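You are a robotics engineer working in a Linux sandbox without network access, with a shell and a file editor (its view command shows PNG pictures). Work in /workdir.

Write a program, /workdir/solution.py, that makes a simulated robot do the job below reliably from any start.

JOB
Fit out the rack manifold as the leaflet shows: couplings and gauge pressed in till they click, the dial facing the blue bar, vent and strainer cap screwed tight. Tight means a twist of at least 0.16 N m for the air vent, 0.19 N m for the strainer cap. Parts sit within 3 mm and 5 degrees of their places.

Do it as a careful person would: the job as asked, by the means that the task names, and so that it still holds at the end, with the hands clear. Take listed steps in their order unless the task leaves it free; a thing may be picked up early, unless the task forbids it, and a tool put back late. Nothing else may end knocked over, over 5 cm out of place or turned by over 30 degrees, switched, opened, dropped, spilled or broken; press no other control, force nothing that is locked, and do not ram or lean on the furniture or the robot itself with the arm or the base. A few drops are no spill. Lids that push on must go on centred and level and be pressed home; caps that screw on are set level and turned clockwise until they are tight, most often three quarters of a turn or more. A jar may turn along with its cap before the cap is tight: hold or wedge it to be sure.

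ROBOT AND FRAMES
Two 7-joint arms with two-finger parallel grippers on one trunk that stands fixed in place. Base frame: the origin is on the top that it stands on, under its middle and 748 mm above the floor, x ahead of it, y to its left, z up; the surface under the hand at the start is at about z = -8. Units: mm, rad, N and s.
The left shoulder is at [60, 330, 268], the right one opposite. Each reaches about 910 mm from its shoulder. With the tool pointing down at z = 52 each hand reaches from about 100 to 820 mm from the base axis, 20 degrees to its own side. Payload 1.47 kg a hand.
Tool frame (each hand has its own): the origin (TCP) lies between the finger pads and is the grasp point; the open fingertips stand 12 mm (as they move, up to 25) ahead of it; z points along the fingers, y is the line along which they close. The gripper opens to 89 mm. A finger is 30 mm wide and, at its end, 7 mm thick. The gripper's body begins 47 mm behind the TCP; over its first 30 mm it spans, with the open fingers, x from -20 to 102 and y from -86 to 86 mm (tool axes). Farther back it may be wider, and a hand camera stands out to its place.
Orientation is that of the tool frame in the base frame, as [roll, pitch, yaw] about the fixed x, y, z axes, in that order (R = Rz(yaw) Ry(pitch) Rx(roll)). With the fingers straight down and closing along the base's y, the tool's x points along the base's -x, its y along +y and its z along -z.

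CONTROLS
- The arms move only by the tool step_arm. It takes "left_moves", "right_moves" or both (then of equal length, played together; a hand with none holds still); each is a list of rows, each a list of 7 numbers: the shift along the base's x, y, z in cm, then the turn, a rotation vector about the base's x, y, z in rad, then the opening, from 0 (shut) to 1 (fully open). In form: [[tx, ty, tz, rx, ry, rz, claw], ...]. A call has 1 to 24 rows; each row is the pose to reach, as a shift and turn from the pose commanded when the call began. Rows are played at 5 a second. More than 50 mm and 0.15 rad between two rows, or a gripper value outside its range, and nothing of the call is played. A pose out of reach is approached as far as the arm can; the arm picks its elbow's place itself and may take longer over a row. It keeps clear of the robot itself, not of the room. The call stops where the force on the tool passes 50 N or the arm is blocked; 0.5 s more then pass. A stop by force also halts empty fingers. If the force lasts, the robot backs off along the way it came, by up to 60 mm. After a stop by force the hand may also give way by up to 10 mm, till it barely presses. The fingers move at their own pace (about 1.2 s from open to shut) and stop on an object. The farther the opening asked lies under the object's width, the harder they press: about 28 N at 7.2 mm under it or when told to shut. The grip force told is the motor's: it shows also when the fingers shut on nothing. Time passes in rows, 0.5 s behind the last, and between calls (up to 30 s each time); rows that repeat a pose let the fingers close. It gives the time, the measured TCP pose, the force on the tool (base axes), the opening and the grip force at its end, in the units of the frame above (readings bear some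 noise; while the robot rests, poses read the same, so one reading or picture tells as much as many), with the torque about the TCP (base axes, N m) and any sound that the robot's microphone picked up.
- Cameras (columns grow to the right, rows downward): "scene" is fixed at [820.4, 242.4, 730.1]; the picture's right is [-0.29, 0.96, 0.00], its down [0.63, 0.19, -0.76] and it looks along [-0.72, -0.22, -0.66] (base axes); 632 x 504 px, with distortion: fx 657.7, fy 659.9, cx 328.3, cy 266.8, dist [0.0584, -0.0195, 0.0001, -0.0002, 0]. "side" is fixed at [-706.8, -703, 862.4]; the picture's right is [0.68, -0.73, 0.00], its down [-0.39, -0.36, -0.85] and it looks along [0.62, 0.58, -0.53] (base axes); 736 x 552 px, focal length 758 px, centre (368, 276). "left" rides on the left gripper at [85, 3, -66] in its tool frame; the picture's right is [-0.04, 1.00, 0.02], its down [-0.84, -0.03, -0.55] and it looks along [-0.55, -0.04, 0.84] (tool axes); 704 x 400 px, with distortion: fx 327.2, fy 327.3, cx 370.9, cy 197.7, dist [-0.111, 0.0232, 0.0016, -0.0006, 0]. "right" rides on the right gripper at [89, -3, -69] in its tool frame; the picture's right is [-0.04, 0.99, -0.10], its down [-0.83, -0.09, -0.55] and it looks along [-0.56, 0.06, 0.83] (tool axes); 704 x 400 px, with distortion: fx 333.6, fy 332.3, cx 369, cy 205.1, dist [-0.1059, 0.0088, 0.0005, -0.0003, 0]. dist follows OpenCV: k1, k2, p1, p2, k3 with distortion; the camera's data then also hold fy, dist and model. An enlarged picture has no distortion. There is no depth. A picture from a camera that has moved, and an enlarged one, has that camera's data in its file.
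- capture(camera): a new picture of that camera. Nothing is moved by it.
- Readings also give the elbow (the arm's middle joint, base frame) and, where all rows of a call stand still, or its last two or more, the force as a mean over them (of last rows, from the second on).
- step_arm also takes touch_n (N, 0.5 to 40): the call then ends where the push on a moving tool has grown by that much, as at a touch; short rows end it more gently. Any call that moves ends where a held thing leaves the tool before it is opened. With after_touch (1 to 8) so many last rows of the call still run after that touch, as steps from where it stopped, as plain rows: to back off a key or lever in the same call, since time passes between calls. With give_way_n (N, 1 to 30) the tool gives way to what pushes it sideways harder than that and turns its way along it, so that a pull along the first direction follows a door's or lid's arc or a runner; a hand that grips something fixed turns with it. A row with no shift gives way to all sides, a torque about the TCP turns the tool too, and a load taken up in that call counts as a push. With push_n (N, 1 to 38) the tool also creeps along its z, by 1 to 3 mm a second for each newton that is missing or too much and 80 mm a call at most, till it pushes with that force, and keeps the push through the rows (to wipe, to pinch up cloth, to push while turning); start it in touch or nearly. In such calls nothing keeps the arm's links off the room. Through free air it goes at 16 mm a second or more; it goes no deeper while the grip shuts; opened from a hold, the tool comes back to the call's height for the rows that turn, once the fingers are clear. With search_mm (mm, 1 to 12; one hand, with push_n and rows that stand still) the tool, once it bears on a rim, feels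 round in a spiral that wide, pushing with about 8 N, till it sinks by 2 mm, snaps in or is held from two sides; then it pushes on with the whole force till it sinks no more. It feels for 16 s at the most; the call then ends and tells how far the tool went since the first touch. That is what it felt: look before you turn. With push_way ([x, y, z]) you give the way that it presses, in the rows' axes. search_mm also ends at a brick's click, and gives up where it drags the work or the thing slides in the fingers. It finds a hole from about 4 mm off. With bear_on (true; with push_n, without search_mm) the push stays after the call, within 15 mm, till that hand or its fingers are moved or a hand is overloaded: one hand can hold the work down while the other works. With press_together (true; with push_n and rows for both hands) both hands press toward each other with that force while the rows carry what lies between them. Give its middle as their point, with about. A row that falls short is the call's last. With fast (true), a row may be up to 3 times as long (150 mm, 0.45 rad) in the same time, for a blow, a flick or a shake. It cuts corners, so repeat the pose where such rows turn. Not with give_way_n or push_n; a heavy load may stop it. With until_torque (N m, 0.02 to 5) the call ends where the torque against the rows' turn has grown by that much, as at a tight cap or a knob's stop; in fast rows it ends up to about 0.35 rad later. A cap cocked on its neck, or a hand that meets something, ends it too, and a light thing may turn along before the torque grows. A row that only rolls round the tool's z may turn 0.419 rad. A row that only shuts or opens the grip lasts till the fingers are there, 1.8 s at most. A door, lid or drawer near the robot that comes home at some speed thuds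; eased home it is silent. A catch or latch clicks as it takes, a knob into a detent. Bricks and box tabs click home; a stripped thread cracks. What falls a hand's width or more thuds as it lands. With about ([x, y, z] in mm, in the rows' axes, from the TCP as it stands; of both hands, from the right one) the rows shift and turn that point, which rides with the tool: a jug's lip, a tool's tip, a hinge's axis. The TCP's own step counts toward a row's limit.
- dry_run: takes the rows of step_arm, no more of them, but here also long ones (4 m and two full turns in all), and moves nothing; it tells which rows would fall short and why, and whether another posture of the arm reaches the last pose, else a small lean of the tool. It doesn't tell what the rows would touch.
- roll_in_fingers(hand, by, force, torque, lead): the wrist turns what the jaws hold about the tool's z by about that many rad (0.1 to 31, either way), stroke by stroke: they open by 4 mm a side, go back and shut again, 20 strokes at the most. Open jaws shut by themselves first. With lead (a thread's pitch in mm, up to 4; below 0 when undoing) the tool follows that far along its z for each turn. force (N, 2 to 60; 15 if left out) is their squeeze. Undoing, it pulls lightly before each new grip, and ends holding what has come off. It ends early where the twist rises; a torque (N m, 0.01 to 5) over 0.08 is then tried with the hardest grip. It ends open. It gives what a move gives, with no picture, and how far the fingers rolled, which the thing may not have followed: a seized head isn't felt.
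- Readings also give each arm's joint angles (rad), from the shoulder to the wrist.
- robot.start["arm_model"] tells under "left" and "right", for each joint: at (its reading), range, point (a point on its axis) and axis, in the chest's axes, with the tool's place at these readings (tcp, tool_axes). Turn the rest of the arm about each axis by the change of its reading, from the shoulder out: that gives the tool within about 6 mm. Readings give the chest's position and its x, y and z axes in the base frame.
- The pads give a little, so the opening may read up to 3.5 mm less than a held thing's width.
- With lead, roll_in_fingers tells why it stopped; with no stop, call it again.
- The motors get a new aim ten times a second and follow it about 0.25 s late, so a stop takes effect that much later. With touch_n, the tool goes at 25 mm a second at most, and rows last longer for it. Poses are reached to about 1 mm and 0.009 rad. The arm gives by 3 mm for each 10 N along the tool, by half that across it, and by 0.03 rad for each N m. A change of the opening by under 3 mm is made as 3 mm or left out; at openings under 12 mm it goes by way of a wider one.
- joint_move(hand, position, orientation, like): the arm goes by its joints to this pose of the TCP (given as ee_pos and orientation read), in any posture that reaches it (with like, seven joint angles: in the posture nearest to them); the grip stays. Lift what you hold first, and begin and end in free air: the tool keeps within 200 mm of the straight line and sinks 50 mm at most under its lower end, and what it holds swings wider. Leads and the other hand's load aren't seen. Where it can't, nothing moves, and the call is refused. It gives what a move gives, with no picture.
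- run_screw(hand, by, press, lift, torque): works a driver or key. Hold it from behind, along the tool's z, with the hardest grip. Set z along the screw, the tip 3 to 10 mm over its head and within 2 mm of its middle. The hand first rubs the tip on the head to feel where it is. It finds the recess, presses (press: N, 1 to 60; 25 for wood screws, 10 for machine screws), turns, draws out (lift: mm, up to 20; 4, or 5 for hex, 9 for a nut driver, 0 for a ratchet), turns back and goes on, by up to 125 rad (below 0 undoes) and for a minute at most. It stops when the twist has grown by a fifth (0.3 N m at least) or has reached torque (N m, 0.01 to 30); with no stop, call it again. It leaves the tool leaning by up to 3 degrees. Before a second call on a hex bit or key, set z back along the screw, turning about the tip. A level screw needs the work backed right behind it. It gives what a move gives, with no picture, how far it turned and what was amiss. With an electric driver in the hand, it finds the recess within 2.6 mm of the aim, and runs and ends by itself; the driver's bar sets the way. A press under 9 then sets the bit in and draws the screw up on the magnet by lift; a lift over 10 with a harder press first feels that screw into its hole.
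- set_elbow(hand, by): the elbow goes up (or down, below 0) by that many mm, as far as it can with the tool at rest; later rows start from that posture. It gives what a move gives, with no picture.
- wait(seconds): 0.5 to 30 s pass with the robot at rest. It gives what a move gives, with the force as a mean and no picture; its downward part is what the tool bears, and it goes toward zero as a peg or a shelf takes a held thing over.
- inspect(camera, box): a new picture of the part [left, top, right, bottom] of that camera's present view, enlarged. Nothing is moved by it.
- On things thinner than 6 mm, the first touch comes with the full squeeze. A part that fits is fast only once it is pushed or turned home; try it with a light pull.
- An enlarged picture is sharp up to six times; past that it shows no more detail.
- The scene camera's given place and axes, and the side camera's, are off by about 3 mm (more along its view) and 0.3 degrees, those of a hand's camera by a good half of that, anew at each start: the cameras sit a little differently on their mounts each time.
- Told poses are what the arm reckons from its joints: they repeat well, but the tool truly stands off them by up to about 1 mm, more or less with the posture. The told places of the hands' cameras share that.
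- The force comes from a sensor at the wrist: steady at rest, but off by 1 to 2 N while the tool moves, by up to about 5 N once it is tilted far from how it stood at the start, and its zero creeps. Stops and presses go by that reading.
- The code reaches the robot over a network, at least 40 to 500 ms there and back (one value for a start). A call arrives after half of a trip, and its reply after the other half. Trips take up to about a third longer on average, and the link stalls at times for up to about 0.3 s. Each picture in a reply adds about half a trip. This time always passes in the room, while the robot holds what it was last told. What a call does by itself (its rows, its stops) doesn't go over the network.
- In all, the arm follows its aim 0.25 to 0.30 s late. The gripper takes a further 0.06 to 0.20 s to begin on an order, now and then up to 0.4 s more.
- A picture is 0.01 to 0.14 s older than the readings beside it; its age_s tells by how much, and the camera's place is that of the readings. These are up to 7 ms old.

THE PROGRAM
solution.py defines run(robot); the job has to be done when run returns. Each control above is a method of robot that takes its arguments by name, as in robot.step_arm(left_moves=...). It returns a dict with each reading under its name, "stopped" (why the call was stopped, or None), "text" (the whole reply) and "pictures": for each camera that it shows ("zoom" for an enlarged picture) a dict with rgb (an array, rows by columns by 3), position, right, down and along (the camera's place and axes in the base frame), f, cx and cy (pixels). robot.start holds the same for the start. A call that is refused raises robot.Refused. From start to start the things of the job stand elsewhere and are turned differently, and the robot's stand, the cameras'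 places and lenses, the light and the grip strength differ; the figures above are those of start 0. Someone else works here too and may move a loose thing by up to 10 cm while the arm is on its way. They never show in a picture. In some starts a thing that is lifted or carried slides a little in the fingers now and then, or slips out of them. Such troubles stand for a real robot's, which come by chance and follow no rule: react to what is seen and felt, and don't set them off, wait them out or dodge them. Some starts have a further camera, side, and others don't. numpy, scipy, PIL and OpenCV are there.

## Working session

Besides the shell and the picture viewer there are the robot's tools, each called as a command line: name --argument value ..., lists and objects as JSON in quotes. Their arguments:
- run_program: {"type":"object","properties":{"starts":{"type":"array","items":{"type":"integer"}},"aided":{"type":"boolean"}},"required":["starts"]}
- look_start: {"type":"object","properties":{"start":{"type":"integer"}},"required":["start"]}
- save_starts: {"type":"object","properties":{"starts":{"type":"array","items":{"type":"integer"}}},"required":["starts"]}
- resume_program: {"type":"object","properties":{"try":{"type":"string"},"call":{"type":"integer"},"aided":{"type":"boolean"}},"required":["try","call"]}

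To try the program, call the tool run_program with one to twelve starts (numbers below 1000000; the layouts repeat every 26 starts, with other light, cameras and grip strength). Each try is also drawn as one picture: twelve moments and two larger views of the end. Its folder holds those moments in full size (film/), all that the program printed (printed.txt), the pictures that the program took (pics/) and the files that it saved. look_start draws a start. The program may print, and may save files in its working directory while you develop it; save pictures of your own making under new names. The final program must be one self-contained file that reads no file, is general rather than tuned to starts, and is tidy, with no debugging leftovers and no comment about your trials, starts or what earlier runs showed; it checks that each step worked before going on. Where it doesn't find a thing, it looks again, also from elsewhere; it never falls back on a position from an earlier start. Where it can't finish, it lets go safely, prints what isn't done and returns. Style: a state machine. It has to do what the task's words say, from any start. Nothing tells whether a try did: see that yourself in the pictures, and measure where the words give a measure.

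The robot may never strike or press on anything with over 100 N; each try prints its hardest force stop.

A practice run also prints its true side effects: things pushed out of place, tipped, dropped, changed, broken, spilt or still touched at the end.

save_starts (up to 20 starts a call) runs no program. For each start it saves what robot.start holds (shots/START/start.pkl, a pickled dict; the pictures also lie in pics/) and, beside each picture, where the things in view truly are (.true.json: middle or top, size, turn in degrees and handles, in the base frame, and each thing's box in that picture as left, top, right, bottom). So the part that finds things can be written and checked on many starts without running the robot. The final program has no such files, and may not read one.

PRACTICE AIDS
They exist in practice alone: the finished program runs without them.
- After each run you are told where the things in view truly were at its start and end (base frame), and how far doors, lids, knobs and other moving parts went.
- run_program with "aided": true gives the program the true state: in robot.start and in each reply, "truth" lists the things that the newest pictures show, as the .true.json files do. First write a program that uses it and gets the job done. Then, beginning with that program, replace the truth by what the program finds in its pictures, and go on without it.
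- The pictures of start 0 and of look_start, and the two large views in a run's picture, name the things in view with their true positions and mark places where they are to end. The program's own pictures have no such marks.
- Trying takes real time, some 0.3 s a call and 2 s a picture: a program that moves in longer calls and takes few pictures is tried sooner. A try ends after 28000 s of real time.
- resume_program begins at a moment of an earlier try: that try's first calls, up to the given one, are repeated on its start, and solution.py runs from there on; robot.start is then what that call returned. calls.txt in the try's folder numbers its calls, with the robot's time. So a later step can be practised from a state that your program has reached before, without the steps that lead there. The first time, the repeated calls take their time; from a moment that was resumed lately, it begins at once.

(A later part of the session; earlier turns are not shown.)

run_program --starts '[40000,40001,40002,40003,40004,40005,40006,40007,40008,40009,40010,40011]'

```text
start 40000: the program ran to its end; ended at 1222 s after 555 calls; force stops 0; side effects: none; picture: runs/062_start40000/film.png
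truly, at the start (base frame, mm): mesh strainer middle [452.0, -82.0, 17.0], turned 33.0 degrees; blue port coupling middle [92.0, 31.0, 4.0], turned -110.0 degrees; blue port coupling middle [186.0, -189.0, 4.0], turned -49.0 degrees; blue port coupling middle [194.0, -80.0, 4.0], turned 80.0 degrees; red port coupling middle [129.0, -115.0, 4.0], turned -92.0 degrees; red port coupling middle [253.0, 15.0, 4.0], turned 35.0 degrees; red port coupling middle [191.0, 278.0, 4.0], turned -123.0 degrees; strainer cap middle [509.0, -307.0, 5.0], turned -121.0 degrees; air vent middle [349.0, -496.0, 6.0], turned -158.0 degrees; push-in gauge middle [182.0, -279.0, 4.0], turned 30.0 degrees; manifold leaflet middle [637.0, -101.0, 129.0], turned -85.0 degrees; thread tape roll middle [596.0, 249.0, 1.0], turned -120.0 degrees
truly, at the end (base frame, mm): mesh strainer middle [308.0, -220.0, 66.0], turned 16.0 degrees; blue port coupling middle [299.0, -150.0, 71.0], turned -62.0 degrees; blue port coupling middle [294.0, -100.0, 71.0], turned -169.0 degrees; blue port coupling middle [288.0, -49.0, 71.0], turned -155.0 degrees; red port coupling middle [361.0, -143.0, 71.0], turned -17.0 degrees; red port coupling middle [349.0, -42.0, 71.0], turned 59.0 degrees; red port coupling middle [355.0, -93.0, 71.0], turned -62.0 degrees; strainer cap middle [308.0, -220.0, 83.0], turned 10.0 degrees; air vent middle [316.0, -289.0, 73.0], turned -151.0 degrees; push-in gauge middle [374.0, -250.0, 83.0], turned -84.0 degrees

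start 40001: the program ran to its end; ended at 1281 s after 590 calls; force stops 0; side effects: none; picture: runs/062_start40001/film.png
truly, at the start (base frame, mm): mesh strainer middle [244.0, 314.0, 20.0], turned -82.0 degrees; blue port coupling middle [205.0, 286.0, 7.0], turned 142.0 degrees; blue port coupling middle [585.0, 240.0, 7.0], turned 81.0 degrees; blue port coupling middle [360.0, 411.0, 7.0], turned 171.0 degrees; red port coupling middle [308.0, 349.0, 7.0], turned 103.0 degrees; red port coupling middle [525.0, 466.0, 7.0], turned 31.0 degrees; red port coupling middle [484.0, 621.0, 7.0], turned 160.0 degrees; strainer cap middle [112.0, -148.0, 8.0], turned 137.0 degrees; air vent middle [17.0, 120.0, 9.0], turned -130.0 degrees; push-in gauge middle [178.0, 213.0, 6.0], turned 17.0 degrees; manifold leaflet middle [559.0, 20.0, 126.0], turned -140.0 degrees
truly, at the end (base frame, mm): mesh strainer middle [304.0, 181.0, 69.0], turned -87.0 degrees; blue port coupling middle [356.0, 229.0, 75.0], turned -158.0 degrees; blue port coupling middle [395.0, 263.0, 74.0], turned 114.0 degrees; blue port coupling middle [434.0, 298.0, 75.0], turned 62.0 degrees; red port coupling middle [437.0, 217.0, 74.0], turned -114.0 degrees; red port coupling middle [398.0, 182.0, 75.0], turned -36.0 degrees; red port coupling middle [476.0, 251.0, 74.0], turned 65.0 degrees; strainer cap middle [303.0, 182.0, 87.0], turned -65.0 degrees; air vent middle [250.0, 135.0, 77.0], turned -91.0 degrees; push-in gauge middle [317.0, 110.0, 87.0], turned -138.0 degrees

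start 40002: the program ran to its end; ended at 1266 s after 621 calls; force stops 1, the hardest at 50 N; side effects: none; picture: runs/062_start40002/film.png
truly, at the start (base frame, mm): mesh strainer middle [126.0, -523.0, 20.0], turned -22.0 degrees; blue port coupling middle [319.0, 237.0, 6.0], turned 52.0 degrees; blue port coupling middle [184.0, -156.0, 6.0], turned 26.0 degrees; blue port coupling middle [209.0, 89.0, 6.0], turned 177.0 degrees; red port coupling middle [400.0, -36.0, 6.0], turned -159.0 degrees; red port coupling middle [498.0, 108.0, 6.0], turned -170.0 degrees; red port coupling middle [395.0, -222.0, 6.0], turned 177.0 degrees; strainer cap middle [463.0, -524.0, 7.0], turned 44.0 degrees; air vent middle [397.0, -401.0, 9.0], turned -27.0 degrees; push-in gauge middle [186.0, -259.0, 6.0], turned -37.0 degrees; manifold leaflet middle [565.0, -203.0, 129.0], turned -96.0 degrees; thread tape roll middle [720.0, 82.0, 3.0], turned -46.0 degrees
truly, at the end (base frame, mm): mesh strainer middle [266.0, -266.0, 70.0], turned 40.0 degrees; blue port coupling middle [272.0, -195.0, 76.0], turned -5.0 degrees; blue port coupling middle [283.0, -89.0, 76.0], turned -160.0 degrees; blue port coupling middle [277.0, -142.0, 76.0], turned 169.0 degrees; red port coupling middle [341.0, -148.0, 76.0], turned 169.0 degrees; red port coupling middle [346.0, -95.0, 76.0], turned 40.0 degrees; red port coupling middle [336.0, -201.0, 76.0], turned 177.0 degrees; strainer cap middle [265.0, -267.0, 89.0], turned -23.0 degrees; air vent middle [258.0, -339.0, 78.0], turned 64.0 degrees; push-in gauge middle [326.0, -312.0, 88.0], turned -96.0 degrees

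start 40003: the program ran to its end; ended at 1183 s after 555 calls; force stops 0; side effects: none; picture: runs/062_start40003/film.png
truly, at the start (base frame, mm): mesh strainer middle [169.0, -222.0, 23.0], turned -40.0 degrees; blue port coupling middle [538.0, -4.0, 10.0], turned 25.0 degrees; blue port coupling middle [397.0, -79.0, 27.0], turned -122.0 degrees; blue port coupling middle [426.0, 61.0, 10.0], turned -44.0 degrees; red port coupling middle [182.0, 91.0, 10.0], turned 46.0 degrees; red port coupling middle [195.0, 244.0, 10.0], turned 37.0 degrees; red port coupling middle [460.0, -43.0, 10.0], turned 45.0 degrees; strainer cap middle [208.0, -297.0, 11.0], turned 39.0 degrees; air vent middle [429.0, -283.0, 12.0], turned 84.0 degrees; push-in gauge middle [443.0, -163.0, 9.0], turned -124.0 degrees; manifold leaflet middle [616.0, -285.0, 123.0], turned -89.0 degrees
truly, at the end (base frame, mm): mesh strainer middle [291.0, -259.0, 74.0], turned -18.0 degrees; blue port coupling middle [294.0, -78.0, 80.0], turned -154.0 degrees; blue port coupling middle [292.0, -186.0, 80.0], turned -146.0 degrees; blue port coupling middle [293.0, -132.0, 80.0], turned 87.0 degrees; red port coupling middle [358.0, -133.0, 80.0], turned 178.0 degrees; red port coupling middle [357.0, -187.0, 80.0], turned 2.0 degrees; red port coupling middle [359.0, -79.0, 80.0], turned 22.0 degrees; strainer cap middle [291.0, -259.0, 93.0], turned -138.0 degrees; air vent middle [290.0, -333.0, 82.0], turned -64.0 degrees; push-in gauge middle [356.0, -300.0, 92.0], turned -91.0 degrees

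start 40004: the program ran to its end; ended at 1506 s after 636 calls; force stops 0; side effects: none; picture: runs/062_start40004/film.png
truly, at the start (base frame, mm): mesh strainer middle [355.0, -315.0, 24.0], turned 60.0 degrees; blue port coupling middle [351.0, 114.0, 10.0], turned 167.0 degrees; blue port coupling middle [166.0, -253.0, 10.0], turned -29.0 degrees; blue port coupling middle [343.0, -35.0, 10.0], turned -146.0 degrees; red port coupling middle [257.0, 78.0, 10.0], turned -149.0 degrees; red port coupling middle [435.0, -79.0, 10.0], turned -58.0 degrees; red port coupling middle [229.0, -180.0, 10.0], turned 145.0 degrees; strainer cap middle [705.0, -353.0, 11.0], turned -141.0 degrees; air vent middle [751.0, -428.0, 12.0], turned -55.0 degrees; push-in gauge middle [572.0, -604.0, 10.0], turned 108.0 degrees; manifold leaflet middle [612.0, -20.0, 129.0], turned -50.0 degrees
truly, at the end (base frame, mm): mesh strainer middle [430.0, -276.0, 76.0], turned 83.0 degrees; blue port coupling middle [339.0, -186.0, 81.0], turned 180.0 degrees; blue port coupling middle [378.0, -225.0, 81.0], turned -98.0 degrees; blue port coupling middle [300.0, -147.0, 81.0], turned 175.0 degrees; red port coupling middle [346.0, -101.0, 81.0], turned 17.0 degrees; red port coupling middle [385.0, -139.0, 81.0], turned 19.0 degrees; red port coupling middle [424.0, -178.0, 81.0], turned -158.0 degrees; strainer cap middle [430.0, -277.0, 95.0], turned 28.0 degrees; air vent middle [483.0, -330.0, 83.0], turned -126.0 degrees; push-in gauge middle [505.0, -258.0, 94.0], turned -45.0 degrees

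start 40005: the program ran to its end; ended at 1522 s after 742 calls; force stops 0; side effects: none; picture: runs/062_start40005/film.png
truly, at the start (base frame, mm): mesh strainer middle [155.0, -577.0, 16.0], turned -96.0 degrees; blue port coupling middle [360.0, -281.0, 2.0], turned -111.0 degrees; blue port coupling middle [425.0, 136.0, 2.0], turned 152.0 degrees; blue port coupling middle [220.0, -128.0, 2.0], turned -156.0 degrees; red port coupling middle [377.0, -190.0, 2.0], turned -53.0 degrees; red port coupling middle [192.0, -1.0, 2.0], turned 46.0 degrees; red port coupling middle [431.0, -61.0, 2.0], turned 158.0 degrees; strainer cap middle [167.0, -354.0, 3.0], turned -16.0 degrees; air vent middle [72.0, -469.0, 4.0], turned -114.0 degrees; push-in gauge middle [388.0, -446.0, 1.0], turned -23.0 degrees; thread tape roll middle [618.0, 24.0, -1.0], turned -102.0 degrees; parts carton middle [607.0, 182.0, 34.0], turned -107.0 degrees; manifold leaflet middle [590.0, -336.0, 120.0], turned -97.0 degrees
truly, at the end (base frame, mm): mesh strainer middle [258.0, -375.0, 67.0], turned -51.0 degrees; blue port coupling middle [257.0, -245.0, 73.0], turned -23.0 degrees; blue port coupling middle [256.0, -191.0, 73.0], turned -68.0 degrees; blue port coupling middle [257.0, -300.0, 73.0], turned -15.0 degrees; red port coupling middle [322.0, -299.0, 74.0], turned -31.0 degrees; red port coupling middle [322.0, -190.0, 73.0], turned 42.0 degrees; red port coupling middle [322.0, -244.0, 73.0], turned -43.0 degrees; strainer cap middle [258.0, -374.0, 86.0], turned -41.0 degrees; air vent middle [259.0, -449.0, 75.0], turned -137.0 degrees; push-in gauge middle [324.0, -413.0, 86.0], turned -89.0 degrees

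start 40006: the program ran to its end; ended at 1125 s after 562 calls; force stops 0; side effects: none; picture: runs/062_start40006/film.png
truly, at the start (base frame, mm): mesh strainer middle [381.0, 84.0, 19.0], turned -79.0 degrees; blue port coupling middle [226.0, 99.0, 6.0], turned 107.0 degrees; blue port coupling middle [669.0, 536.0, 6.0], turned 122.0 degrees; blue port coupling middle [557.0, 320.0, 6.0], turned 109.0 degrees; red port coupling middle [557.0, 618.0, 6.0], turned -159.0 degrees; red port coupling middle [510.0, 217.0, 6.0], turned -93.0 degrees; red port coupling middle [282.0, 317.0, 6.0], turned -150.0 degrees; strainer cap middle [686.0, 377.0, 7.0], turned 0.0 degrees; air vent middle [134.0, 60.0, 9.0], turned 106.0 degrees; push-in gauge middle [187.0, 259.0, 6.0], turned -34.0 degrees; manifold leaflet middle [593.0, 83.0, 134.0], turned -130.0 degrees
truly, at the end (base frame, mm): blue port coupling middle [367.0, 280.0, 74.0], turned -103.0 degrees; blue port coupling middle [399.0, 320.0, 74.0], turned 52.0 degrees; blue port coupling middle [432.0, 360.0, 74.0], turned 100.0 degrees; red port coupling middle [448.0, 281.0, 74.0], turned -108.0 degrees; red port coupling middle [480.0, 321.0, 74.0], turned 32.0 degrees; red port coupling middle [415.0, 242.0, 74.0], turned -111.0 degrees; strainer cap middle [322.0, 226.0, 86.0], turned -159.0 degrees; air vent middle [278.0, 171.0, 76.0], turned 74.0 degrees; push-in gauge middle [347.0, 157.0, 86.0], turned -129.0 degrees

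start 40007: the program ran to its end; ended at 1182 s after 607 calls; force stops 1, the hardest at 50 N; side effects: none; picture: runs/062_start40007/film.png
truly, at the start (base frame, mm): mesh strainer middle [247.0, 339.0, 23.0], turned 57.0 degrees; blue port coupling middle [624.0, 621.0, 10.0], turned 87.0 degrees; blue port coupling middle [612.0, 300.0, 10.0], turned -48.0 degrees; blue port coupling middle [544.0, 209.0, 10.0], turned 24.0 degrees; red port coupling middle [377.0, 517.0, 10.0], turned -103.0 degrees; red port coupling middle [468.0, 403.0, 10.0], turned 152.0 degrees; red port coupling middle [502.0, 483.0, 10.0], turned -176.0 degrees; strainer cap middle [76.0, -63.0, 11.0], turned 37.0 degrees; air vent middle [54.0, 96.0, 12.0], turned 40.0 degrees; push-in gauge middle [340.0, 405.0, 9.0], turned 113.0 degrees; manifold leaflet middle [615.0, 58.0, 127.0], turned -147.0 degrees
truly, at the end (base frame, mm): mesh strainer middle [320.0, 224.0, 74.0], turned 67.0 degrees; blue port coupling middle [458.0, 340.0, 80.0], turned 83.0 degrees; blue port coupling middle [376.0, 271.0, 80.0], turned -121.0 degrees; blue port coupling middle [417.0, 305.0, 80.0], turned 130.0 degrees; red port coupling middle [499.0, 290.0, 80.0], turned 70.0 degrees; red port coupling middle [417.0, 221.0, 80.0], turned -111.0 degrees; red port coupling middle [458.0, 256.0, 80.0], turned -93.0 degrees; strainer cap middle [320.0, 224.0, 93.0], turned -161.0 degrees; air vent middle [264.0, 177.0, 82.0], turned 48.0 degrees; push-in gauge middle [332.0, 149.0, 92.0], turned -140.0 degrees

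start 40008: the program ran to its end; ended at 1395 s after 669 calls; force stops 0; side effects: none; picture: runs/062_start40008/film.png
truly, at the start (base frame, mm): mesh strainer middle [202.0, 251.0, 24.0], turned 53.0 degrees; blue port coupling middle [619.0, 259.0, 11.0], turned -126.0 degrees; blue port coupling middle [262.0, 389.0, 11.0], turned 152.0 degrees; blue port coupling middle [454.0, 148.0, 11.0], turned -65.0 degrees; red port coupling middle [350.0, 416.0, 11.0], turned 52.0 degrees; red port coupling middle [756.0, 446.0, 11.0], turned 125.0 degrees; red port coupling middle [750.0, 326.0, 11.0], turned 118.0 degrees; strainer cap middle [330.0, 321.0, 12.0], turned -121.0 degrees; air vent middle [39.0, 202.0, 13.0], turned 9.0 degrees; push-in gauge middle [353.0, 69.0, 10.0], turned -81.0 degrees; manifold leaflet middle [614.0, 54.0, 141.0], turned -138.0 degrees
truly, at the end (base frame, mm): mesh strainer middle [313.0, 189.0, 73.0], turned 27.0 degrees; blue port coupling middle [441.0, 305.0, 78.0], turned 49.0 degrees; blue port coupling middle [403.0, 271.0, 78.0], turned 113.0 degrees; blue port coupling middle [365.0, 236.0, 78.0], turned -171.0 degrees; red port coupling middle [483.0, 259.0, 78.0], turned -95.0 degrees; red port coupling middle [444.0, 225.0, 78.0], turned -117.0 degrees; red port coupling middle [406.0, 190.0, 78.0], turned -109.0 degrees; strainer cap middle [312.0, 189.0, 90.0], turned 162.0 degrees; air vent middle [260.0, 142.0, 80.0], turned 3.0 degrees; push-in gauge middle [326.0, 118.0, 90.0], turned -138.0 degrees

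start 40009: the program ran to its end; ended at 1227 s after 618 calls; force stops 0; side effects: none; picture: runs/062_start40009/film.png
truly, at the start (base frame, mm): mesh strainer middle [501.0, -308.0, 19.0], turned 79.0 degrees; blue port coupling middle [350.0, 71.0, 5.0], turned -133.0 degrees; blue port coupling middle [85.0, 139.0, 5.0], turned -82.0 degrees; blue port coupling middle [158.0, -236.0, 5.0], turned 45.0 degrees; red port coupling middle [428.0, -355.0, 5.0], turned -141.0 degrees; red port coupling middle [250.0, 145.0, 5.0], turned -102.0 degrees; red port coupling middle [364.0, 1.0, 5.0], turned -160.0 degrees; strainer cap middle [258.0, -190.0, 6.0], turned -121.0 degrees; air vent middle [463.0, -178.0, 7.0], turned 175.0 degrees; push-in gauge middle [412.0, -105.0, 5.0], turned -114.0 degrees; manifold leaflet middle [640.0, -60.0, 122.0], turned -53.0 degrees; thread tape roll middle [443.0, 287.0, 1.0], turned -88.0 degrees
truly, at the end (base frame, mm): mesh strainer middle [366.0, -235.0, 69.0], turned 97.0 degrees; blue port coupling middle [251.0, -97.0, 75.0], turned -162.0 degrees; blue port coupling middle [319.0, -179.0, 75.0], turned 29.0 degrees; blue port coupling middle [285.0, -138.0, 75.0], turned 65.0 degrees; red port coupling middle [369.0, -138.0, 75.0], turned -150.0 degrees; red port coupling middle [301.0, -56.0, 75.0], turned 85.0 degrees; red port coupling middle [335.0, -97.0, 75.0], turned 58.0 degrees; strainer cap middle [365.0, -236.0, 88.0], turned 119.0 degrees; air vent middle [412.0, -292.0, 77.0], turned 128.0 degrees; push-in gauge middle [440.0, -225.0, 87.0], turned -51.0 degrees

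start 40010: the program ran to its end; ended at 1160 s after 552 calls; force stops 1, the hardest at 50 N; side effects: none; picture: runs/062_start40010/film.png
truly, at the start (base frame, mm): mesh strainer middle [162.0, -595.0, 22.0], turned -172.0 degrees; blue port coupling middle [154.0, 67.0, 9.0], turned -32.0 degrees; blue port coupling middle [194.0, -276.0, 9.0], turned -77.0 degrees; blue port coupling middle [387.0, -56.0, 9.0], turned -100.0 degrees; red port coupling middle [28.0, -161.0, 9.0], turned 148.0 degrees; red port coupling middle [216.0, 179.0, 9.0], turned -140.0 degrees; red port coupling middle [421.0, 41.0, 9.0], turned -122.0 degrees; strainer cap middle [173.0, -470.0, 10.0], turned 108.0 degrees; air vent middle [460.0, -535.0, 11.0], turned 103.0 degrees; push-in gauge middle [367.0, -469.0, 8.0], turned -94.0 degrees; manifold leaflet middle [580.0, -201.0, 139.0], turned -101.0 degrees
truly, at the end (base frame, mm): mesh strainer middle [249.0, -302.0, 72.0], turned -91.0 degrees; blue port coupling middle [257.0, -231.0, 77.0], turned 149.0 degrees; blue port coupling middle [264.0, -178.0, 77.0], turned 174.0 degrees; blue port coupling middle [270.0, -126.0, 77.0], turned -170.0 degrees; red port coupling middle [326.0, -186.0, 77.0], turned -164.0 degrees; red port coupling middle [320.0, -238.0, 77.0], turned 17.0 degrees; red port coupling middle [332.0, -134.0, 77.0], turned 38.0 degrees; strainer cap middle [249.0, -302.0, 90.0], turned -91.0 degrees; air vent middle [241.0, -373.0, 79.0], turned -153.0 degrees; push-in gauge middle [308.0, -347.0, 89.0], turned -96.0 degrees

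start 40011: the program ran to its end; ended at 1221 s after 572 calls; force stops 0; side effects: none; picture: runs/062_start40011/film.png
truly, at the start (base frame, mm): mesh strainer middle [200.0, -514.0, 18.0], turned 42.0 degrees; blue port coupling middle [335.0, 0.0, 5.0], turned 1.0 degrees; blue port coupling middle [415.0, 137.0, 5.0], turned 157.0 degrees; blue port coupling middle [208.0, -149.0, 5.0], turned -95.0 degrees; red port coupling middle [185.0, 244.0, 5.0], turned -77.0 degrees; red port coupling middle [458.0, 32.0, 5.0], turned -53.0 degrees; red port coupling middle [157.0, 73.0, 5.0], turned -164.0 degrees; strainer cap middle [460.0, -441.0, 6.0], turned 100.0 degrees; air vent middle [397.0, -287.0, 7.0], turned -130.0 degrees; push-in gauge middle [350.0, -604.0, 4.0], turned -11.0 degrees; manifold leaflet middle [623.0, -285.0, 124.0], turned -89.0 degrees; thread tape roll middle [692.0, 145.0, 2.0], turned -82.0 degrees
truly, at the end (base frame, mm): mesh strainer middle [294.0, -239.0, 66.0], turned 88.0 degrees; blue port coupling middle [295.0, -169.0, 71.0], turned 156.0 degrees; blue port coupling middle [296.0, -67.0, 71.0], turned -153.0 degrees; blue port coupling middle [296.0, -118.0, 71.0], turned 90.0 degrees; red port coupling middle [356.0, -169.0, 71.0], turned -69.0 degrees; red port coupling middle [357.0, -118.0, 71.0], turned 86.0 degrees; red port coupling middle [357.0, -67.0, 71.0], turned -145.0 degrees; strainer cap middle [295.0, -238.0, 84.0], turned -98.0 degrees; air vent middle [295.0, -308.0, 73.0], turned -66.0 degrees; push-in gauge middle [357.0, -276.0, 83.0], turned -90.0 degrees
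```

run_program --starts '[40012,40013,40014,40015,40016,40017,40018,40019,40020,40021,40022,40023]'

```text
start 40012: the program ran to its end; ended at 1478 s after 658 calls; force stops 0; side effects: none; picture: runs/063_start40012/film.png
truly, at the start (base frame, mm): mesh strainer middle [368.0, -75.0, 18.0], turned 142.0 degrees; blue port coupling middle [218.0, -28.0, 5.0], turned 8.0 degrees; blue port coupling middle [159.0, -106.0, 5.0], turned -59.0 degrees; blue port coupling middle [26.0, 124.0, 5.0], turned -86.0 degrees; red port coupling middle [322.0, -331.0, 5.0], turned 82.0 degrees; red port coupling middle [180.0, 168.0, 5.0], turned 131.0 degrees; red port coupling middle [78.0, -108.0, 5.0], turned 12.0 degrees; strainer cap middle [280.0, 60.0, 6.0], turned -101.0 degrees; air vent middle [523.0, -279.0, 7.0], turned -62.0 degrees; push-in gauge middle [186.0, -213.0, 4.0], turned 115.0 degrees; manifold leaflet middle [557.0, 7.0, 123.0], turned -54.0 degrees; thread tape roll middle [381.0, 284.0, 1.0], turned -51.0 degrees
truly, at the end (base frame, mm): mesh strainer middle [338.0, -249.0, 69.0], turned 91.0 degrees; blue port coupling middle [292.0, -192.0, 75.0], turned 25.0 degrees; blue port coupling middle [258.0, -150.0, 75.0], turned -29.0 degrees; blue port coupling middle [225.0, -107.0, 75.0], turned 129.0 degrees; red port coupling middle [309.0, -109.0, 75.0], turned -28.0 degrees; red port coupling middle [275.0, -67.0, 75.0], turned -7.0 degrees; red port coupling middle [343.0, -152.0, 75.0], turned -169.0 degrees; strainer cap middle [338.0, -250.0, 88.0], turned 101.0 degrees; air vent middle [383.0, -307.0, 77.0], turned 105.0 degrees; push-in gauge middle [413.0, -240.0, 87.0], turned -52.0 degrees

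start 40013: the program ran to its end; ended at 1186 s after 591 calls; force stops 0; side effects: none; picture: runs/063_start40013/film.png
truly, at the start (base frame, mm): mesh strainer middle [416.0, -531.0, 20.0], turned 156.0 degrees; blue port coupling middle [197.0, -56.0, 7.0], turned 43.0 degrees; blue port coupling middle [264.0, -401.0, 7.0], turned 123.0 degrees; blue port coupling middle [119.0, -23.0, 7.0], turned 67.0 degrees; red port coupling middle [415.0, 278.0, 7.0], turned -62.0 degrees; red port coupling middle [164.0, -130.0, 7.0], turned 169.0 degrees; red port coupling middle [423.0, 156.0, 7.0], turned 76.0 degrees; strainer cap middle [124.0, 91.0, 8.0], turned 91.0 degrees; air vent middle [416.0, -347.0, 9.0], turned 161.0 degrees; push-in gauge middle [185.0, -266.0, 6.0], turned 171.0 degrees; manifold leaflet middle [568.0, -198.0, 121.0], turned -86.0 degrees; thread tape roll middle [651.0, 174.0, 3.0], turned -54.0 degrees
truly, at the end (base frame, mm): mesh strainer middle [302.0, -221.0, 71.0], turned -174.0 degrees; blue port coupling middle [283.0, -41.0, 76.0], turned -152.0 degrees; blue port coupling middle [294.0, -147.0, 77.0], turned -64.0 degrees; blue port coupling middle [289.0, -94.0, 77.0], turned -152.0 degrees; red port coupling middle [358.0, -141.0, 77.0], turned -175.0 degrees; red port coupling middle [353.0, -87.0, 76.0], turned -171.0 degrees; red port coupling middle [347.0, -34.0, 76.0], turned 31.0 degrees; strainer cap middle [302.0, -220.0, 90.0], turned -142.0 degrees; air vent middle [310.0, -293.0, 79.0], turned 89.0 degrees; push-in gauge middle [371.0, -252.0, 89.0], turned -84.0 degrees

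start 40014: the program ran to its end; ended at 1342 s after 629 calls; force stops 0; side effects: none; picture: runs/063_start40014/film.png
truly, at the start (base frame, mm): mesh strainer middle [165.0, -204.0, 16.0], turned 114.0 degrees; blue port coupling middle [120.0, 71.0, 3.0], turned 153.0 degrees; blue port coupling middle [263.0, 164.0, 3.0], turned 79.0 degrees; blue port coupling middle [106.0, -14.0, 3.0], turned 46.0 degrees; red port coupling middle [318.0, 253.0, 3.0], turned 46.0 degrees; red port coupling middle [269.0, 379.0, 3.0], turned 96.0 degrees; red port coupling middle [39.0, 236.0, 3.0], turned 109.0 degrees; strainer cap middle [97.0, -213.0, 4.0], turned -113.0 degrees; air vent middle [200.0, -343.0, 5.0], turned -55.0 degrees; push-in gauge middle [62.0, -134.0, 2.0], turned -7.0 degrees; manifold leaflet middle [481.0, -8.0, 128.0], turned -95.0 degrees; thread tape roll middle [577.0, 299.0, -1.0], turned -106.0 degrees; parts carton middle [515.0, 495.0, 39.0], turned -54.0 degrees
truly, at the end (base frame, mm): mesh strainer middle [200.0, -158.0, 64.0], turned 118.0 degrees; blue port coupling middle [188.0, -38.0, 69.0], turned 108.0 degrees; blue port coupling middle [193.0, -88.0, 69.0], turned -138.0 degrees; blue port coupling middle [183.0, 13.0, 69.0], turned 129.0 degrees; red port coupling middle [244.0, 19.0, 69.0], turned 139.0 degrees; red port coupling middle [249.0, -32.0, 69.0], turned -38.0 degrees; red port coupling middle [254.0, -82.0, 69.0], turned -63.0 degrees; strainer cap middle [200.0, -157.0, 82.0], turned -4.0 degrees; air vent middle [206.0, -226.0, 71.0], turned 110.0 degrees; push-in gauge middle [265.0, -188.0, 81.0], turned -84.0 degrees

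start 40015: the program ran to its end; ended at 1619 s after 661 calls; force stops 0; side effects: none; picture: runs/063_start40015/film.png
truly, at the start (base frame, mm): mesh strainer middle [248.0, -501.0, 15.0], turned -40.0 degrees; blue port coupling middle [149.0, -299.0, 2.0], turned 89.0 degrees; blue port coupling middle [397.0, -302.0, 2.0], turned -132.0 degrees; blue port coupling middle [400.0, -367.0, 2.0], turned 173.0 degrees; red port coupling middle [425.0, -152.0, 2.0], turned 101.0 degrees; red port coupling middle [314.0, -147.0, 2.0], turned -95.0 degrees; red port coupling middle [199.0, 97.0, 2.0], turned -6.0 degrees; strainer cap middle [178.0, -546.0, 3.0], turned -36.0 degrees; air vent middle [432.0, -569.0, 4.0], turned -6.0 degrees; push-in gauge middle [119.0, -449.0, 1.0], turned 126.0 degrees; thread tape roll middle [630.0, 26.0, -1.0], turned 108.0 degrees; manifold leaflet middle [564.0, -286.0, 114.0], turned -99.0 degrees; parts carton middle [698.0, 190.0, 33.0], turned -87.0 degrees
truly, at the end (base frame, mm): mesh strainer middle [264.0, -372.0, 63.0], turned 1.0 degrees; blue port coupling middle [269.0, -302.0, 68.0], turned -20.0 degrees; blue port coupling middle [277.0, -200.0, 68.0], turned 63.0 degrees; blue port coupling middle [273.0, -251.0, 68.0], turned 168.0 degrees; red port coupling middle [338.0, -205.0, 68.0], turned 47.0 degrees; red port coupling middle [334.0, -256.0, 68.0], turned 85.0 degrees; red port coupling middle [330.0, -307.0, 69.0], turned -49.0 degrees; strainer cap middle [264.0, -372.0, 81.0], turned 126.0 degrees; air vent middle [258.0, -441.0, 70.0], turned 162.0 degrees; push-in gauge middle [323.0, -414.0, 80.0], turned -95.0 degrees

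start 40016: the program ran to its end; ended at 1262 s after 543 calls; force stops 1, the hardest at 50 N; side effects: none; picture: runs/063_start40016/film.png
truly, at the start (base frame, mm): mesh strainer middle [214.0, -336.0, 23.0], turned -82.0 degrees; blue port coupling middle [180.0, -13.0, 10.0], turned 120.0 degrees; blue port coupling middle [379.0, -28.0, 10.0], turned 130.0 degrees; blue port coupling middle [425.0, -175.0, 10.0], turned -139.0 degrees; red port coupling middle [182.0, -232.0, 10.0], turned -58.0 degrees; red port coupling middle [435.0, -100.0, 10.0], turned -122.0 degrees; red port coupling middle [449.0, -332.0, 10.0], turned -53.0 degrees; strainer cap middle [262.0, -577.0, 11.0], turned 56.0 degrees; air vent middle [312.0, -681.0, 12.0], turned 170.0 degrees; push-in gauge middle [429.0, -657.0, 9.0], turned 78.0 degrees; manifold leaflet middle [594.0, -234.0, 134.0], turned -85.0 degrees; parts carton middle [583.0, 253.0, 41.0], turned -88.0 degrees; thread tape roll middle [694.0, 133.0, 7.0], turned -105.0 degrees
truly, at the end (base frame, mm): mesh strainer middle [302.0, -317.0, 71.0], turned -56.0 degrees; blue port coupling middle [298.0, -247.0, 76.0], turned -95.0 degrees; blue port coupling middle [291.0, -145.0, 76.0], turned -179.0 degrees; blue port coupling middle [294.0, -196.0, 76.0], turned 153.0 degrees; red port coupling middle [352.0, -141.0, 76.0], turned 180.0 degrees; red port coupling middle [359.0, -243.0, 76.0], turned 167.0 degrees; red port coupling middle [355.0, -192.0, 76.0], turned 174.0 degrees; strainer cap middle [303.0, -317.0, 89.0], turned 60.0 degrees; air vent middle [308.0, -386.0, 78.0], turned 127.0 degrees; push-in gauge middle [367.0, -349.0, 88.0], turned -86.0 degrees

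start 40017: the program ran to its end; ended at 1476 s after 657 calls; force stops 0; side effects: none; picture: runs/063_start40017/film.png
truly, at the start (base frame, mm): mesh strainer middle [388.0, -427.0, 18.0], turned -28.0 degrees; blue port coupling middle [430.0, -33.0, 5.0], turned -51.0 degrees; blue port coupling middle [366.0, -345.0, 5.0], turned -110.0 degrees; blue port coupling middle [106.0, -199.0, 5.0], turned 61.0 degrees; red port coupling middle [302.0, -112.0, 5.0], turned 25.0 degrees; red port coupling middle [489.0, -177.0, 5.0], turned 44.0 degrees; red port coupling middle [179.0, 59.0, 5.0], turned -142.0 degrees; strainer cap middle [156.0, -434.0, 6.0], turned 127.0 degrees; air vent middle [57.0, -547.0, 7.0], turned 69.0 degrees; push-in gauge middle [153.0, -649.0, 4.0], turned -79.0 degrees
truly, at the end (base frame, mm): mesh strainer middle [227.0, -358.0, 66.0], turned -80.0 degrees; blue port coupling middle [246.0, -188.0, 72.0], turned 59.0 degrees; blue port coupling middle [240.0, -238.0, 71.0], turned 84.0 degrees; blue port coupling middle [235.0, -289.0, 71.0], turned -22.0 degrees; red port coupling middle [296.0, -296.0, 71.0], turned -30.0 degrees; red port coupling middle [307.0, -194.0, 71.0], turned 174.0 degrees; red port coupling middle [301.0, -245.0, 71.0], turned -33.0 degrees; strainer cap middle [227.0, -358.0, 84.0], turned -173.0 degrees; air vent middle [219.0, -428.0, 73.0], turned 100.0 degrees; push-in gauge middle [284.0, -402.0, 83.0], turned -96.0 degrees

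start 40018: the program ran to its end; ended at 1382 s after 652 calls; force stops 0; side effects: none; picture: runs/063_start40018/film.png
truly, at the start (base frame, mm): mesh strainer middle [191.0, -48.0, 15.0], turned -98.0 degrees; blue port coupling middle [171.0, 164.0, 2.0], turned -173.0 degrees; blue port coupling middle [416.0, -10.0, 2.0], turned 157.0 degrees; blue port coupling middle [96.0, -111.0, 2.0], turned 36.0 degrees; red port coupling middle [422.0, -141.0, 2.0], turned 160.0 degrees; red port coupling middle [504.0, 142.0, 2.0], turned 99.0 degrees; red port coupling middle [136.0, -245.0, 2.0], turned 163.0 degrees; strainer cap middle [174.0, -588.0, 3.0], turned -108.0 degrees; air vent middle [63.0, -226.0, 4.0], turned -133.0 degrees; push-in gauge middle [323.0, -465.0, 30.0], turned 102.0 degrees; manifold leaflet middle [575.0, -264.0, 127.0], turned -101.0 degrees
truly, at the end (base frame, mm): mesh strainer middle [238.0, -274.0, 64.0], turned -105.0 degrees; blue port coupling middle [253.0, -151.0, 69.0], turned 82.0 degrees; blue port coupling middle [259.0, -100.0, 69.0], turned -168.0 degrees; blue port coupling middle [246.0, -203.0, 69.0], turned -59.0 degrees; red port coupling middle [315.0, -159.0, 69.0], turned 170.0 degrees; red port coupling middle [322.0, -107.0, 70.0], turned -36.0 degrees; red port coupling middle [308.0, -211.0, 69.0], turned -180.0 degrees; strainer cap middle [238.0, -274.0, 82.0], turned 56.0 degrees; air vent middle [229.0, -344.0, 71.0], turned -176.0 degrees; push-in gauge middle [296.0, -319.0, 81.0], turned -97.0 degrees

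start 40019: the program ran to its end; ended at 1429 s after 622 calls; force stops 2, the hardest at 50 N; side effects: none; picture: runs/063_start40019/film.png
truly, at the start (base frame, mm): mesh strainer middle [261.0, -516.0, 15.0], turned -140.0 degrees; blue port coupling middle [416.0, -174.0, 2.0], turned 127.0 degrees; blue port coupling middle [411.0, -112.0, 2.0], turned 173.0 degrees; blue port coupling middle [170.0, -270.0, 2.0], turned 11.0 degrees; red port coupling middle [167.0, 27.0, 2.0], turned 88.0 degrees; red port coupling middle [436.0, -344.0, 2.0], turned 35.0 degrees; red port coupling middle [252.0, -155.0, 2.0], turned -131.0 degrees; strainer cap middle [190.0, -447.0, 3.0], turned 72.0 degrees; air vent middle [239.0, -605.0, 4.0], turned 37.0 degrees; push-in gauge middle [171.0, -386.0, 2.0], turned -112.0 degrees; parts carton middle [641.0, 229.0, 35.0], turned -39.0 degrees; thread tape roll middle [708.0, 62.0, -1.0], turned -121.0 degrees
truly, at the end (base frame, mm): mesh strainer middle [306.0, -364.0, 65.0], turned -117.0 degrees; blue port coupling middle [305.0, -240.0, 70.0], turned -45.0 degrees; blue port coupling middle [305.0, -188.0, 70.0], turned 179.0 degrees; blue port coupling middle [306.0, -293.0, 70.0], turned -14.0 degrees; red port coupling middle [368.0, -187.0, 70.0], turned 46.0 degrees; red port coupling middle [368.0, -240.0, 70.0], turned -37.0 degrees; red port coupling middle [369.0, -292.0, 70.0], turned 175.0 degrees; strainer cap middle [307.0, -364.0, 83.0], turned 116.0 degrees; air vent middle [308.0, -436.0, 72.0], turned -49.0 degrees; push-in gauge middle [371.0, -402.0, 82.0], turned -89.0 degrees

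start 40020: the program ran to its end; ended at 1218 s after 606 calls; force stops 3, the hardest at 50 N; side effects: none; picture: runs/063_start40020/film.png
truly, at the start (base frame, mm): mesh strainer middle [334.0, -57.0, 18.0], turned -132.0 degrees; blue port coupling middle [606.0, 111.0, 4.0], turned 4.0 degrees; blue port coupling middle [584.0, 214.0, 4.0], turned 148.0 degrees; blue port coupling middle [429.0, 101.0, 4.0], turned 26.0 degrees; red port coupling middle [750.0, -104.0, 4.0], turned -15.0 degrees; red port coupling middle [869.0, 115.0, 4.0], turned -79.0 degrees; red port coupling middle [770.0, 123.0, 4.0], turned 119.0 degrees; strainer cap middle [315.0, 82.0, 5.0], turned -46.0 degrees; air vent middle [552.0, -109.0, 7.0], turned -76.0 degrees; push-in gauge middle [315.0, 198.0, 4.0], turned -115.0 degrees; manifold leaflet middle [582.0, -261.0, 117.0], turned 178.0 degrees
truly, at the end (base frame, mm): mesh strainer middle [464.0, 21.0, 66.0], turned -105.0 degrees; blue port coupling middle [586.0, 18.0, 71.0], turned 89.0 degrees; blue port coupling middle [638.0, 16.0, 71.0], turned 66.0 degrees; blue port coupling middle [534.0, 19.0, 71.0], turned 94.0 degrees; red port coupling middle [635.0, -46.0, 71.0], turned -136.0 degrees; red port coupling middle [532.0, -42.0, 71.0], turned 172.0 degrees; red port coupling middle [584.0, -44.0, 72.0], turned 35.0 degrees; strainer cap middle [464.0, 22.0, 84.0], turned -107.0 degrees; air vent middle [394.0, 24.0, 74.0], turned 38.0 degrees; push-in gauge middle [424.0, -39.0, 83.0], turned 178.0 degrees

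start 40021: the program ran to its end; ended at 1515 s after 727 calls; force stops 1, the hardest at 50 N; side effects: none; picture: runs/063_start40021/film.png
truly, at the start (base frame, mm): mesh strainer middle [584.0, -295.0, 20.0], turned -136.0 degrees; blue port coupling middle [121.0, -13.0, 7.0], turned -143.0 degrees; blue port coupling middle [213.0, 109.0, 7.0], turned -1.0 degrees; blue port coupling middle [319.0, -29.0, 7.0], turned 12.0 degrees; red port coupling middle [146.0, 180.0, 7.0], turned 116.0 degrees; red port coupling middle [265.0, 48.0, 7.0], turned -55.0 degrees; red port coupling middle [157.0, -203.0, 7.0], turned 45.0 degrees; strainer cap middle [365.0, -426.0, 7.0], turned 55.0 degrees; air vent middle [220.0, -288.0, 9.0], turned -62.0 degrees; push-in gauge middle [320.0, -292.0, 6.0], turned -166.0 degrees; manifold leaflet middle [529.0, -38.0, 124.0], turned -56.0 degrees
truly, at the end (base frame, mm): mesh strainer middle [290.0, -180.0, 68.0], turned -118.0 degrees; blue port coupling middle [246.0, -126.0, 73.0], turned 19.0 degrees; blue port coupling middle [181.0, -48.0, 73.0], turned 127.0 degrees; blue port coupling middle [214.0, -87.0, 73.0], turned 145.0 degrees; red port coupling middle [261.0, -48.0, 73.0], turned 4.0 degrees; red port coupling middle [228.0, -9.0, 73.0], turned 62.0 degrees; red port coupling middle [294.0, -87.0, 73.0], turned -60.0 degrees; strainer cap middle [291.0, -180.0, 85.0], turned 19.0 degrees; air vent middle [335.0, -233.0, 75.0], turned 138.0 degrees; push-in gauge middle [362.0, -169.0, 85.0], turned -50.0 degrees

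start 40022: the program ran to its end; ended at 1376 s after 648 calls; force stops 0; side effects: none; picture: runs/063_start40022/film.png
truly, at the start (base frame, mm): mesh strainer middle [393.0, -387.0, 17.0], turned 147.0 degrees; blue port coupling middle [228.0, -23.0, 3.0], turned -154.0 degrees; blue port coupling middle [186.0, 119.0, 3.0], turned -138.0 degrees; blue port coupling middle [128.0, -240.0, 3.0], turned -104.0 degrees; red port coupling middle [306.0, -24.0, 3.0], turned 91.0 degrees; red port coupling middle [463.0, 3.0, 3.0], turned 161.0 degrees; red port coupling middle [371.0, -33.0, 3.0], turned 57.0 degrees; strainer cap middle [389.0, -309.0, 4.0], turned 50.0 degrees; air vent middle [274.0, -602.0, 5.0], turned 129.0 degrees; push-in gauge middle [419.0, -550.0, 3.0], turned -89.0 degrees; manifold leaflet middle [557.0, -286.0, 120.0], turned -97.0 degrees
truly, at the end (base frame, mm): mesh strainer middle [265.0, -260.0, 68.0], turned 81.0 degrees; blue port coupling middle [264.0, -187.0, 74.0], turned 105.0 degrees; blue port coupling middle [263.0, -132.0, 74.0], turned -178.0 degrees; blue port coupling middle [262.0, -78.0, 74.0], turned -158.0 degrees; red port coupling middle [329.0, -185.0, 74.0], turned -45.0 degrees; red port coupling middle [327.0, -77.0, 74.0], turned 17.0 degrees; red port coupling middle [328.0, -131.0, 74.0], turned -166.0 degrees; strainer cap middle [266.0, -260.0, 87.0], turned -145.0 degrees; air vent middle [267.0, -334.0, 76.0], turned 58.0 degrees; push-in gauge middle [332.0, -298.0, 86.0], turned -89.0 degrees

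start 40023: the program ran to its end; ended at 1079 s after 518 calls; force stops 0; side effects: none; picture: runs/063_start40023/film.png
truly, at the start (base frame, mm): mesh strainer middle [163.0, -198.0, 22.0], turned -145.0 degrees; blue port coupling middle [102.0, -131.0, 9.0], turned -117.0 degrees; blue port coupling middle [410.0, 142.0, 9.0], turned 157.0 degrees; blue port coupling middle [391.0, -223.0, 9.0], turned 154.0 degrees; red port coupling middle [390.0, -2.0, 9.0], turned -146.0 degrees; red port coupling middle [219.0, -650.0, 9.0], turned 100.0 degrees; red port coupling middle [364.0, -382.0, 9.0], turned -28.0 degrees; strainer cap middle [324.0, -31.0, 10.0], turned 16.0 degrees; air vent middle [133.0, -570.0, 11.0], turned -155.0 degrees; push-in gauge middle [315.0, -667.0, 8.0], turned 63.0 degrees; manifold leaflet middle [581.0, -284.0, 139.0], turned -86.0 degrees; thread tape roll middle [636.0, 96.0, 6.0], turned -97.0 degrees
truly, at the end (base frame, mm): mesh strainer middle [244.0, -327.0, 71.0], turned -165.0 degrees; blue port coupling middle [238.0, -204.0, 76.0], turned 154.0 degrees; blue port coupling middle [235.0, -153.0, 76.0], turned -177.0 degrees; blue port coupling middle [241.0, -256.0, 76.0], turned 1.0 degrees; red port coupling middle [297.0, -149.0, 76.0], turned 45.0 degrees; red port coupling middle [300.0, -201.0, 76.0], turned -19.0 degrees; red port coupling middle [303.0, -253.0, 76.0], turned 41.0 degrees; strainer cap middle [245.0, -327.0, 89.0], turned -35.0 degrees; air vent middle [249.0, -398.0, 78.0], turned 168.0 degrees; push-in gauge middle [309.0, -361.0, 88.0], turned -87.0 degrees
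```

run_program --starts '[40024,40025]'

```text
start 40024: the program ran to its end; ended at 1098 s after 520 calls; force stops 1, the hardest at 50 N; side effects: none; picture: runs/064_start40024/film.png
truly, at the start (base frame, mm): mesh strainer middle [351.0, -606.0, 18.0], turned -55.0 degrees; blue port coupling middle [436.0, -111.0, 5.0], turned 139.0 degrees; blue port coupling middle [434.0, 218.0, 5.0], turned -38.0 degrees; blue port coupling middle [164.0, 185.0, 5.0], turned 82.0 degrees; red port coupling middle [219.0, -166.0, 5.0], turned -113.0 degrees; red port coupling middle [259.0, 249.0, 5.0], turned -107.0 degrees; red port coupling middle [130.0, 71.0, 5.0], turned 179.0 degrees; strainer cap middle [444.0, -179.0, 6.0], turned -79.0 degrees; air vent middle [277.0, -602.0, 7.0], turned -35.0 degrees; push-in gauge middle [444.0, -439.0, 4.0], turned -171.0 degrees; manifold leaflet middle [610.0, -110.0, 133.0], turned -87.0 degrees; thread tape roll middle [632.0, 210.0, 1.0], turned -94.0 degrees
truly, at the end (base frame, mm): mesh strainer middle [295.0, -211.0, 68.0], turned 17.0 degrees; blue port coupling middle [289.0, -139.0, 74.0], turned 170.0 degrees; blue port coupling middle [285.0, -86.0, 74.0], turned 90.0 degrees; blue port coupling middle [280.0, -33.0, 74.0], turned -153.0 degrees; red port coupling middle [353.0, -134.0, 74.0], turned -152.0 degrees; red port coupling middle [349.0, -81.0, 74.0], turned -175.0 degrees; red port coupling middle [344.0, -28.0, 74.0], turned -131.0 degrees; strainer cap middle [295.0, -211.0, 87.0], turned -15.0 degrees; air vent middle [302.0, -284.0, 76.0], turned -27.0 degrees; push-in gauge middle [363.0, -245.0, 86.0], turned -85.0 degrees

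start 40025: the program ran to its end; ended at 1238 s after 605 calls; force stops 0; side effects: none; picture: runs/064_start40025/film.png
truly, at the start (base frame, mm): mesh strainer middle [198.0, -432.0, 24.0], turned 139.0 degrees; blue port coupling middle [290.0, -80.0, 27.0], turned 110.0 degrees; blue port coupling middle [44.0, 88.0, 11.0], turned 30.0 degrees; blue port coupling middle [404.0, -36.0, 11.0], turned -135.0 degrees; red port coupling middle [142.0, 91.0, 11.0], turned -85.0 degrees; red port coupling middle [122.0, -220.0, 11.0], turned -6.0 degrees; red port coupling middle [447.0, 92.0, 11.0], turned -146.0 degrees; strainer cap middle [83.0, -547.0, 12.0], turned 15.0 degrees; air vent middle [419.0, -349.0, 13.0], turned 34.0 degrees; push-in gauge middle [338.0, -423.0, 39.0], turned 5.0 degrees; manifold leaflet middle [572.0, -234.0, 127.0], turned -85.0 degrees
truly, at the end (base frame, mm): mesh strainer middle [265.0, -282.0, 73.0], turned 96.0 degrees; blue port coupling middle [260.0, -159.0, 79.0], turned 110.0 degrees; blue port coupling middle [263.0, -211.0, 78.0], turned 17.0 degrees; blue port coupling middle [260.0, -107.0, 78.0], turned -179.0 degrees; red port coupling middle [323.0, -157.0, 78.0], turned -46.0 degrees; red port coupling middle [325.0, -209.0, 78.0], turned -31.0 degrees; red port coupling middle [322.0, -105.0, 78.0], turned 66.0 degrees; strainer cap middle [265.0, -282.0, 91.0], turned -77.0 degrees; air vent middle [267.0, -352.0, 80.0], turned 46.0 degrees; push-in gauge middle [329.0, -318.0, 90.0], turned -88.0 degrees
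```

```bash
cd /workdir && cmp solution.py bak/solution_final_c.py && echo same && wc -l solution.py && ls -d runs/06* 2>/dev/null; ls; ls runs 2>/dev/null | tail -8
```

```text
same
2912 solution.py
runs/060_start30046
runs/061_start30046
runs/062_start40000
runs/062_start40001
runs/062_start40002
runs/062_start40003
runs/062_start40004
runs/062_start40005
runs/062_start40006
runs/062_start40007
runs/062_start40008
runs/062_start40009
runs/062_start40010
runs/062_start40011
runs/063_start40012
runs/063_start40013
runs/063_start40014
runs/063_start40015
runs/063_start40016
runs/063_start40017
runs/063_start40018
runs/063_start40019
runs/063_start40020
runs/063_start40021
runs/063_start40022
runs/063_start40023
runs/064_start40024
runs/064_start40025
__pycache__
bak
dbg.pkl
exp
pics
runs
shots
solution.py
src
start0
tools
v_30002.png
v_30046.png
v_ends.png
v_finds.png
view
063_start40018
063_start40019
063_start40020
063_start40021
063_start40022
063_start40023
064_start40024
064_start40025
```

```bash
cd /workdir && ls runs/064_start40025 runs/064_start40025/film; for d in runs/06[234]_*; do echo "$d: printed=$(wc -c < $d/printed.txt) $(head -c 200 $d/printed.txt | tr '\n' '|')"; done; head -20 runs/064_start40025/calls.txt
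```

```text
runs/064_start40025:
calls.txt
film
film.png
pics
printed.txt
solution.py

runs/064_start40025/film:
00_0s.png
01_38s.png
02_65s.png
03_141s.png
04_222s.png
05_313s.png
06_389s.png
07_537s.png
08_736s.png
09_959s.png
10_1074s.png
11_1238s.png
runs/062_start40000: printed=0 
runs/062_start40001: printed=0 
runs/062_start40002: printed=0 
runs/062_start40003: printed=0 
runs/062_start40004: printed=0 
runs/062_start40005: printed=0 
runs/062_start40006: printed=0 
runs/062_start40007: printed=0 
runs/062_start40008: printed=0 
runs/062_start40009: printed=0 
runs/062_start40010: printed=0 
runs/062_start40011: printed=0 
runs/063_start40012: printed=0 
runs/063_start40013: printed=0 
runs/063_start40014: printed=0 
runs/063_start40015: printed=0 
runs/063_start40016: printed=0 
runs/063_start40017: printed=0 
runs/063_start40018: printed=0 
runs/063_start40019: printed=0 
runs/063_start40020: printed=0 
runs/063_start40021: printed=0 
runs/063_start40022: printed=0 
runs/063_start40023: printed=0 
runs/064_start40024: printed=0 
runs/064_start40025: printed=0 
1 1.9 s step_arm
2 3.1 s step_arm
3 3.3 s capture
4 3.8 s capture
5 4.2 s capture
6 4.6 s capture
7 8.3 s joint_move
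8 11.6 s joint_move
9 13.2 s joint_move
10 13.3 s capture
11 15.5 s joint_move
12 15.6 s capture
13 17.8 s joint_move
14 17.9 s capture
15 21.2 s joint_move
16 24.1 s joint_move
17 26.8 s joint_move
18 28.8 s joint_move
19 28.9 s capture
20 32.7 s joint_move
```

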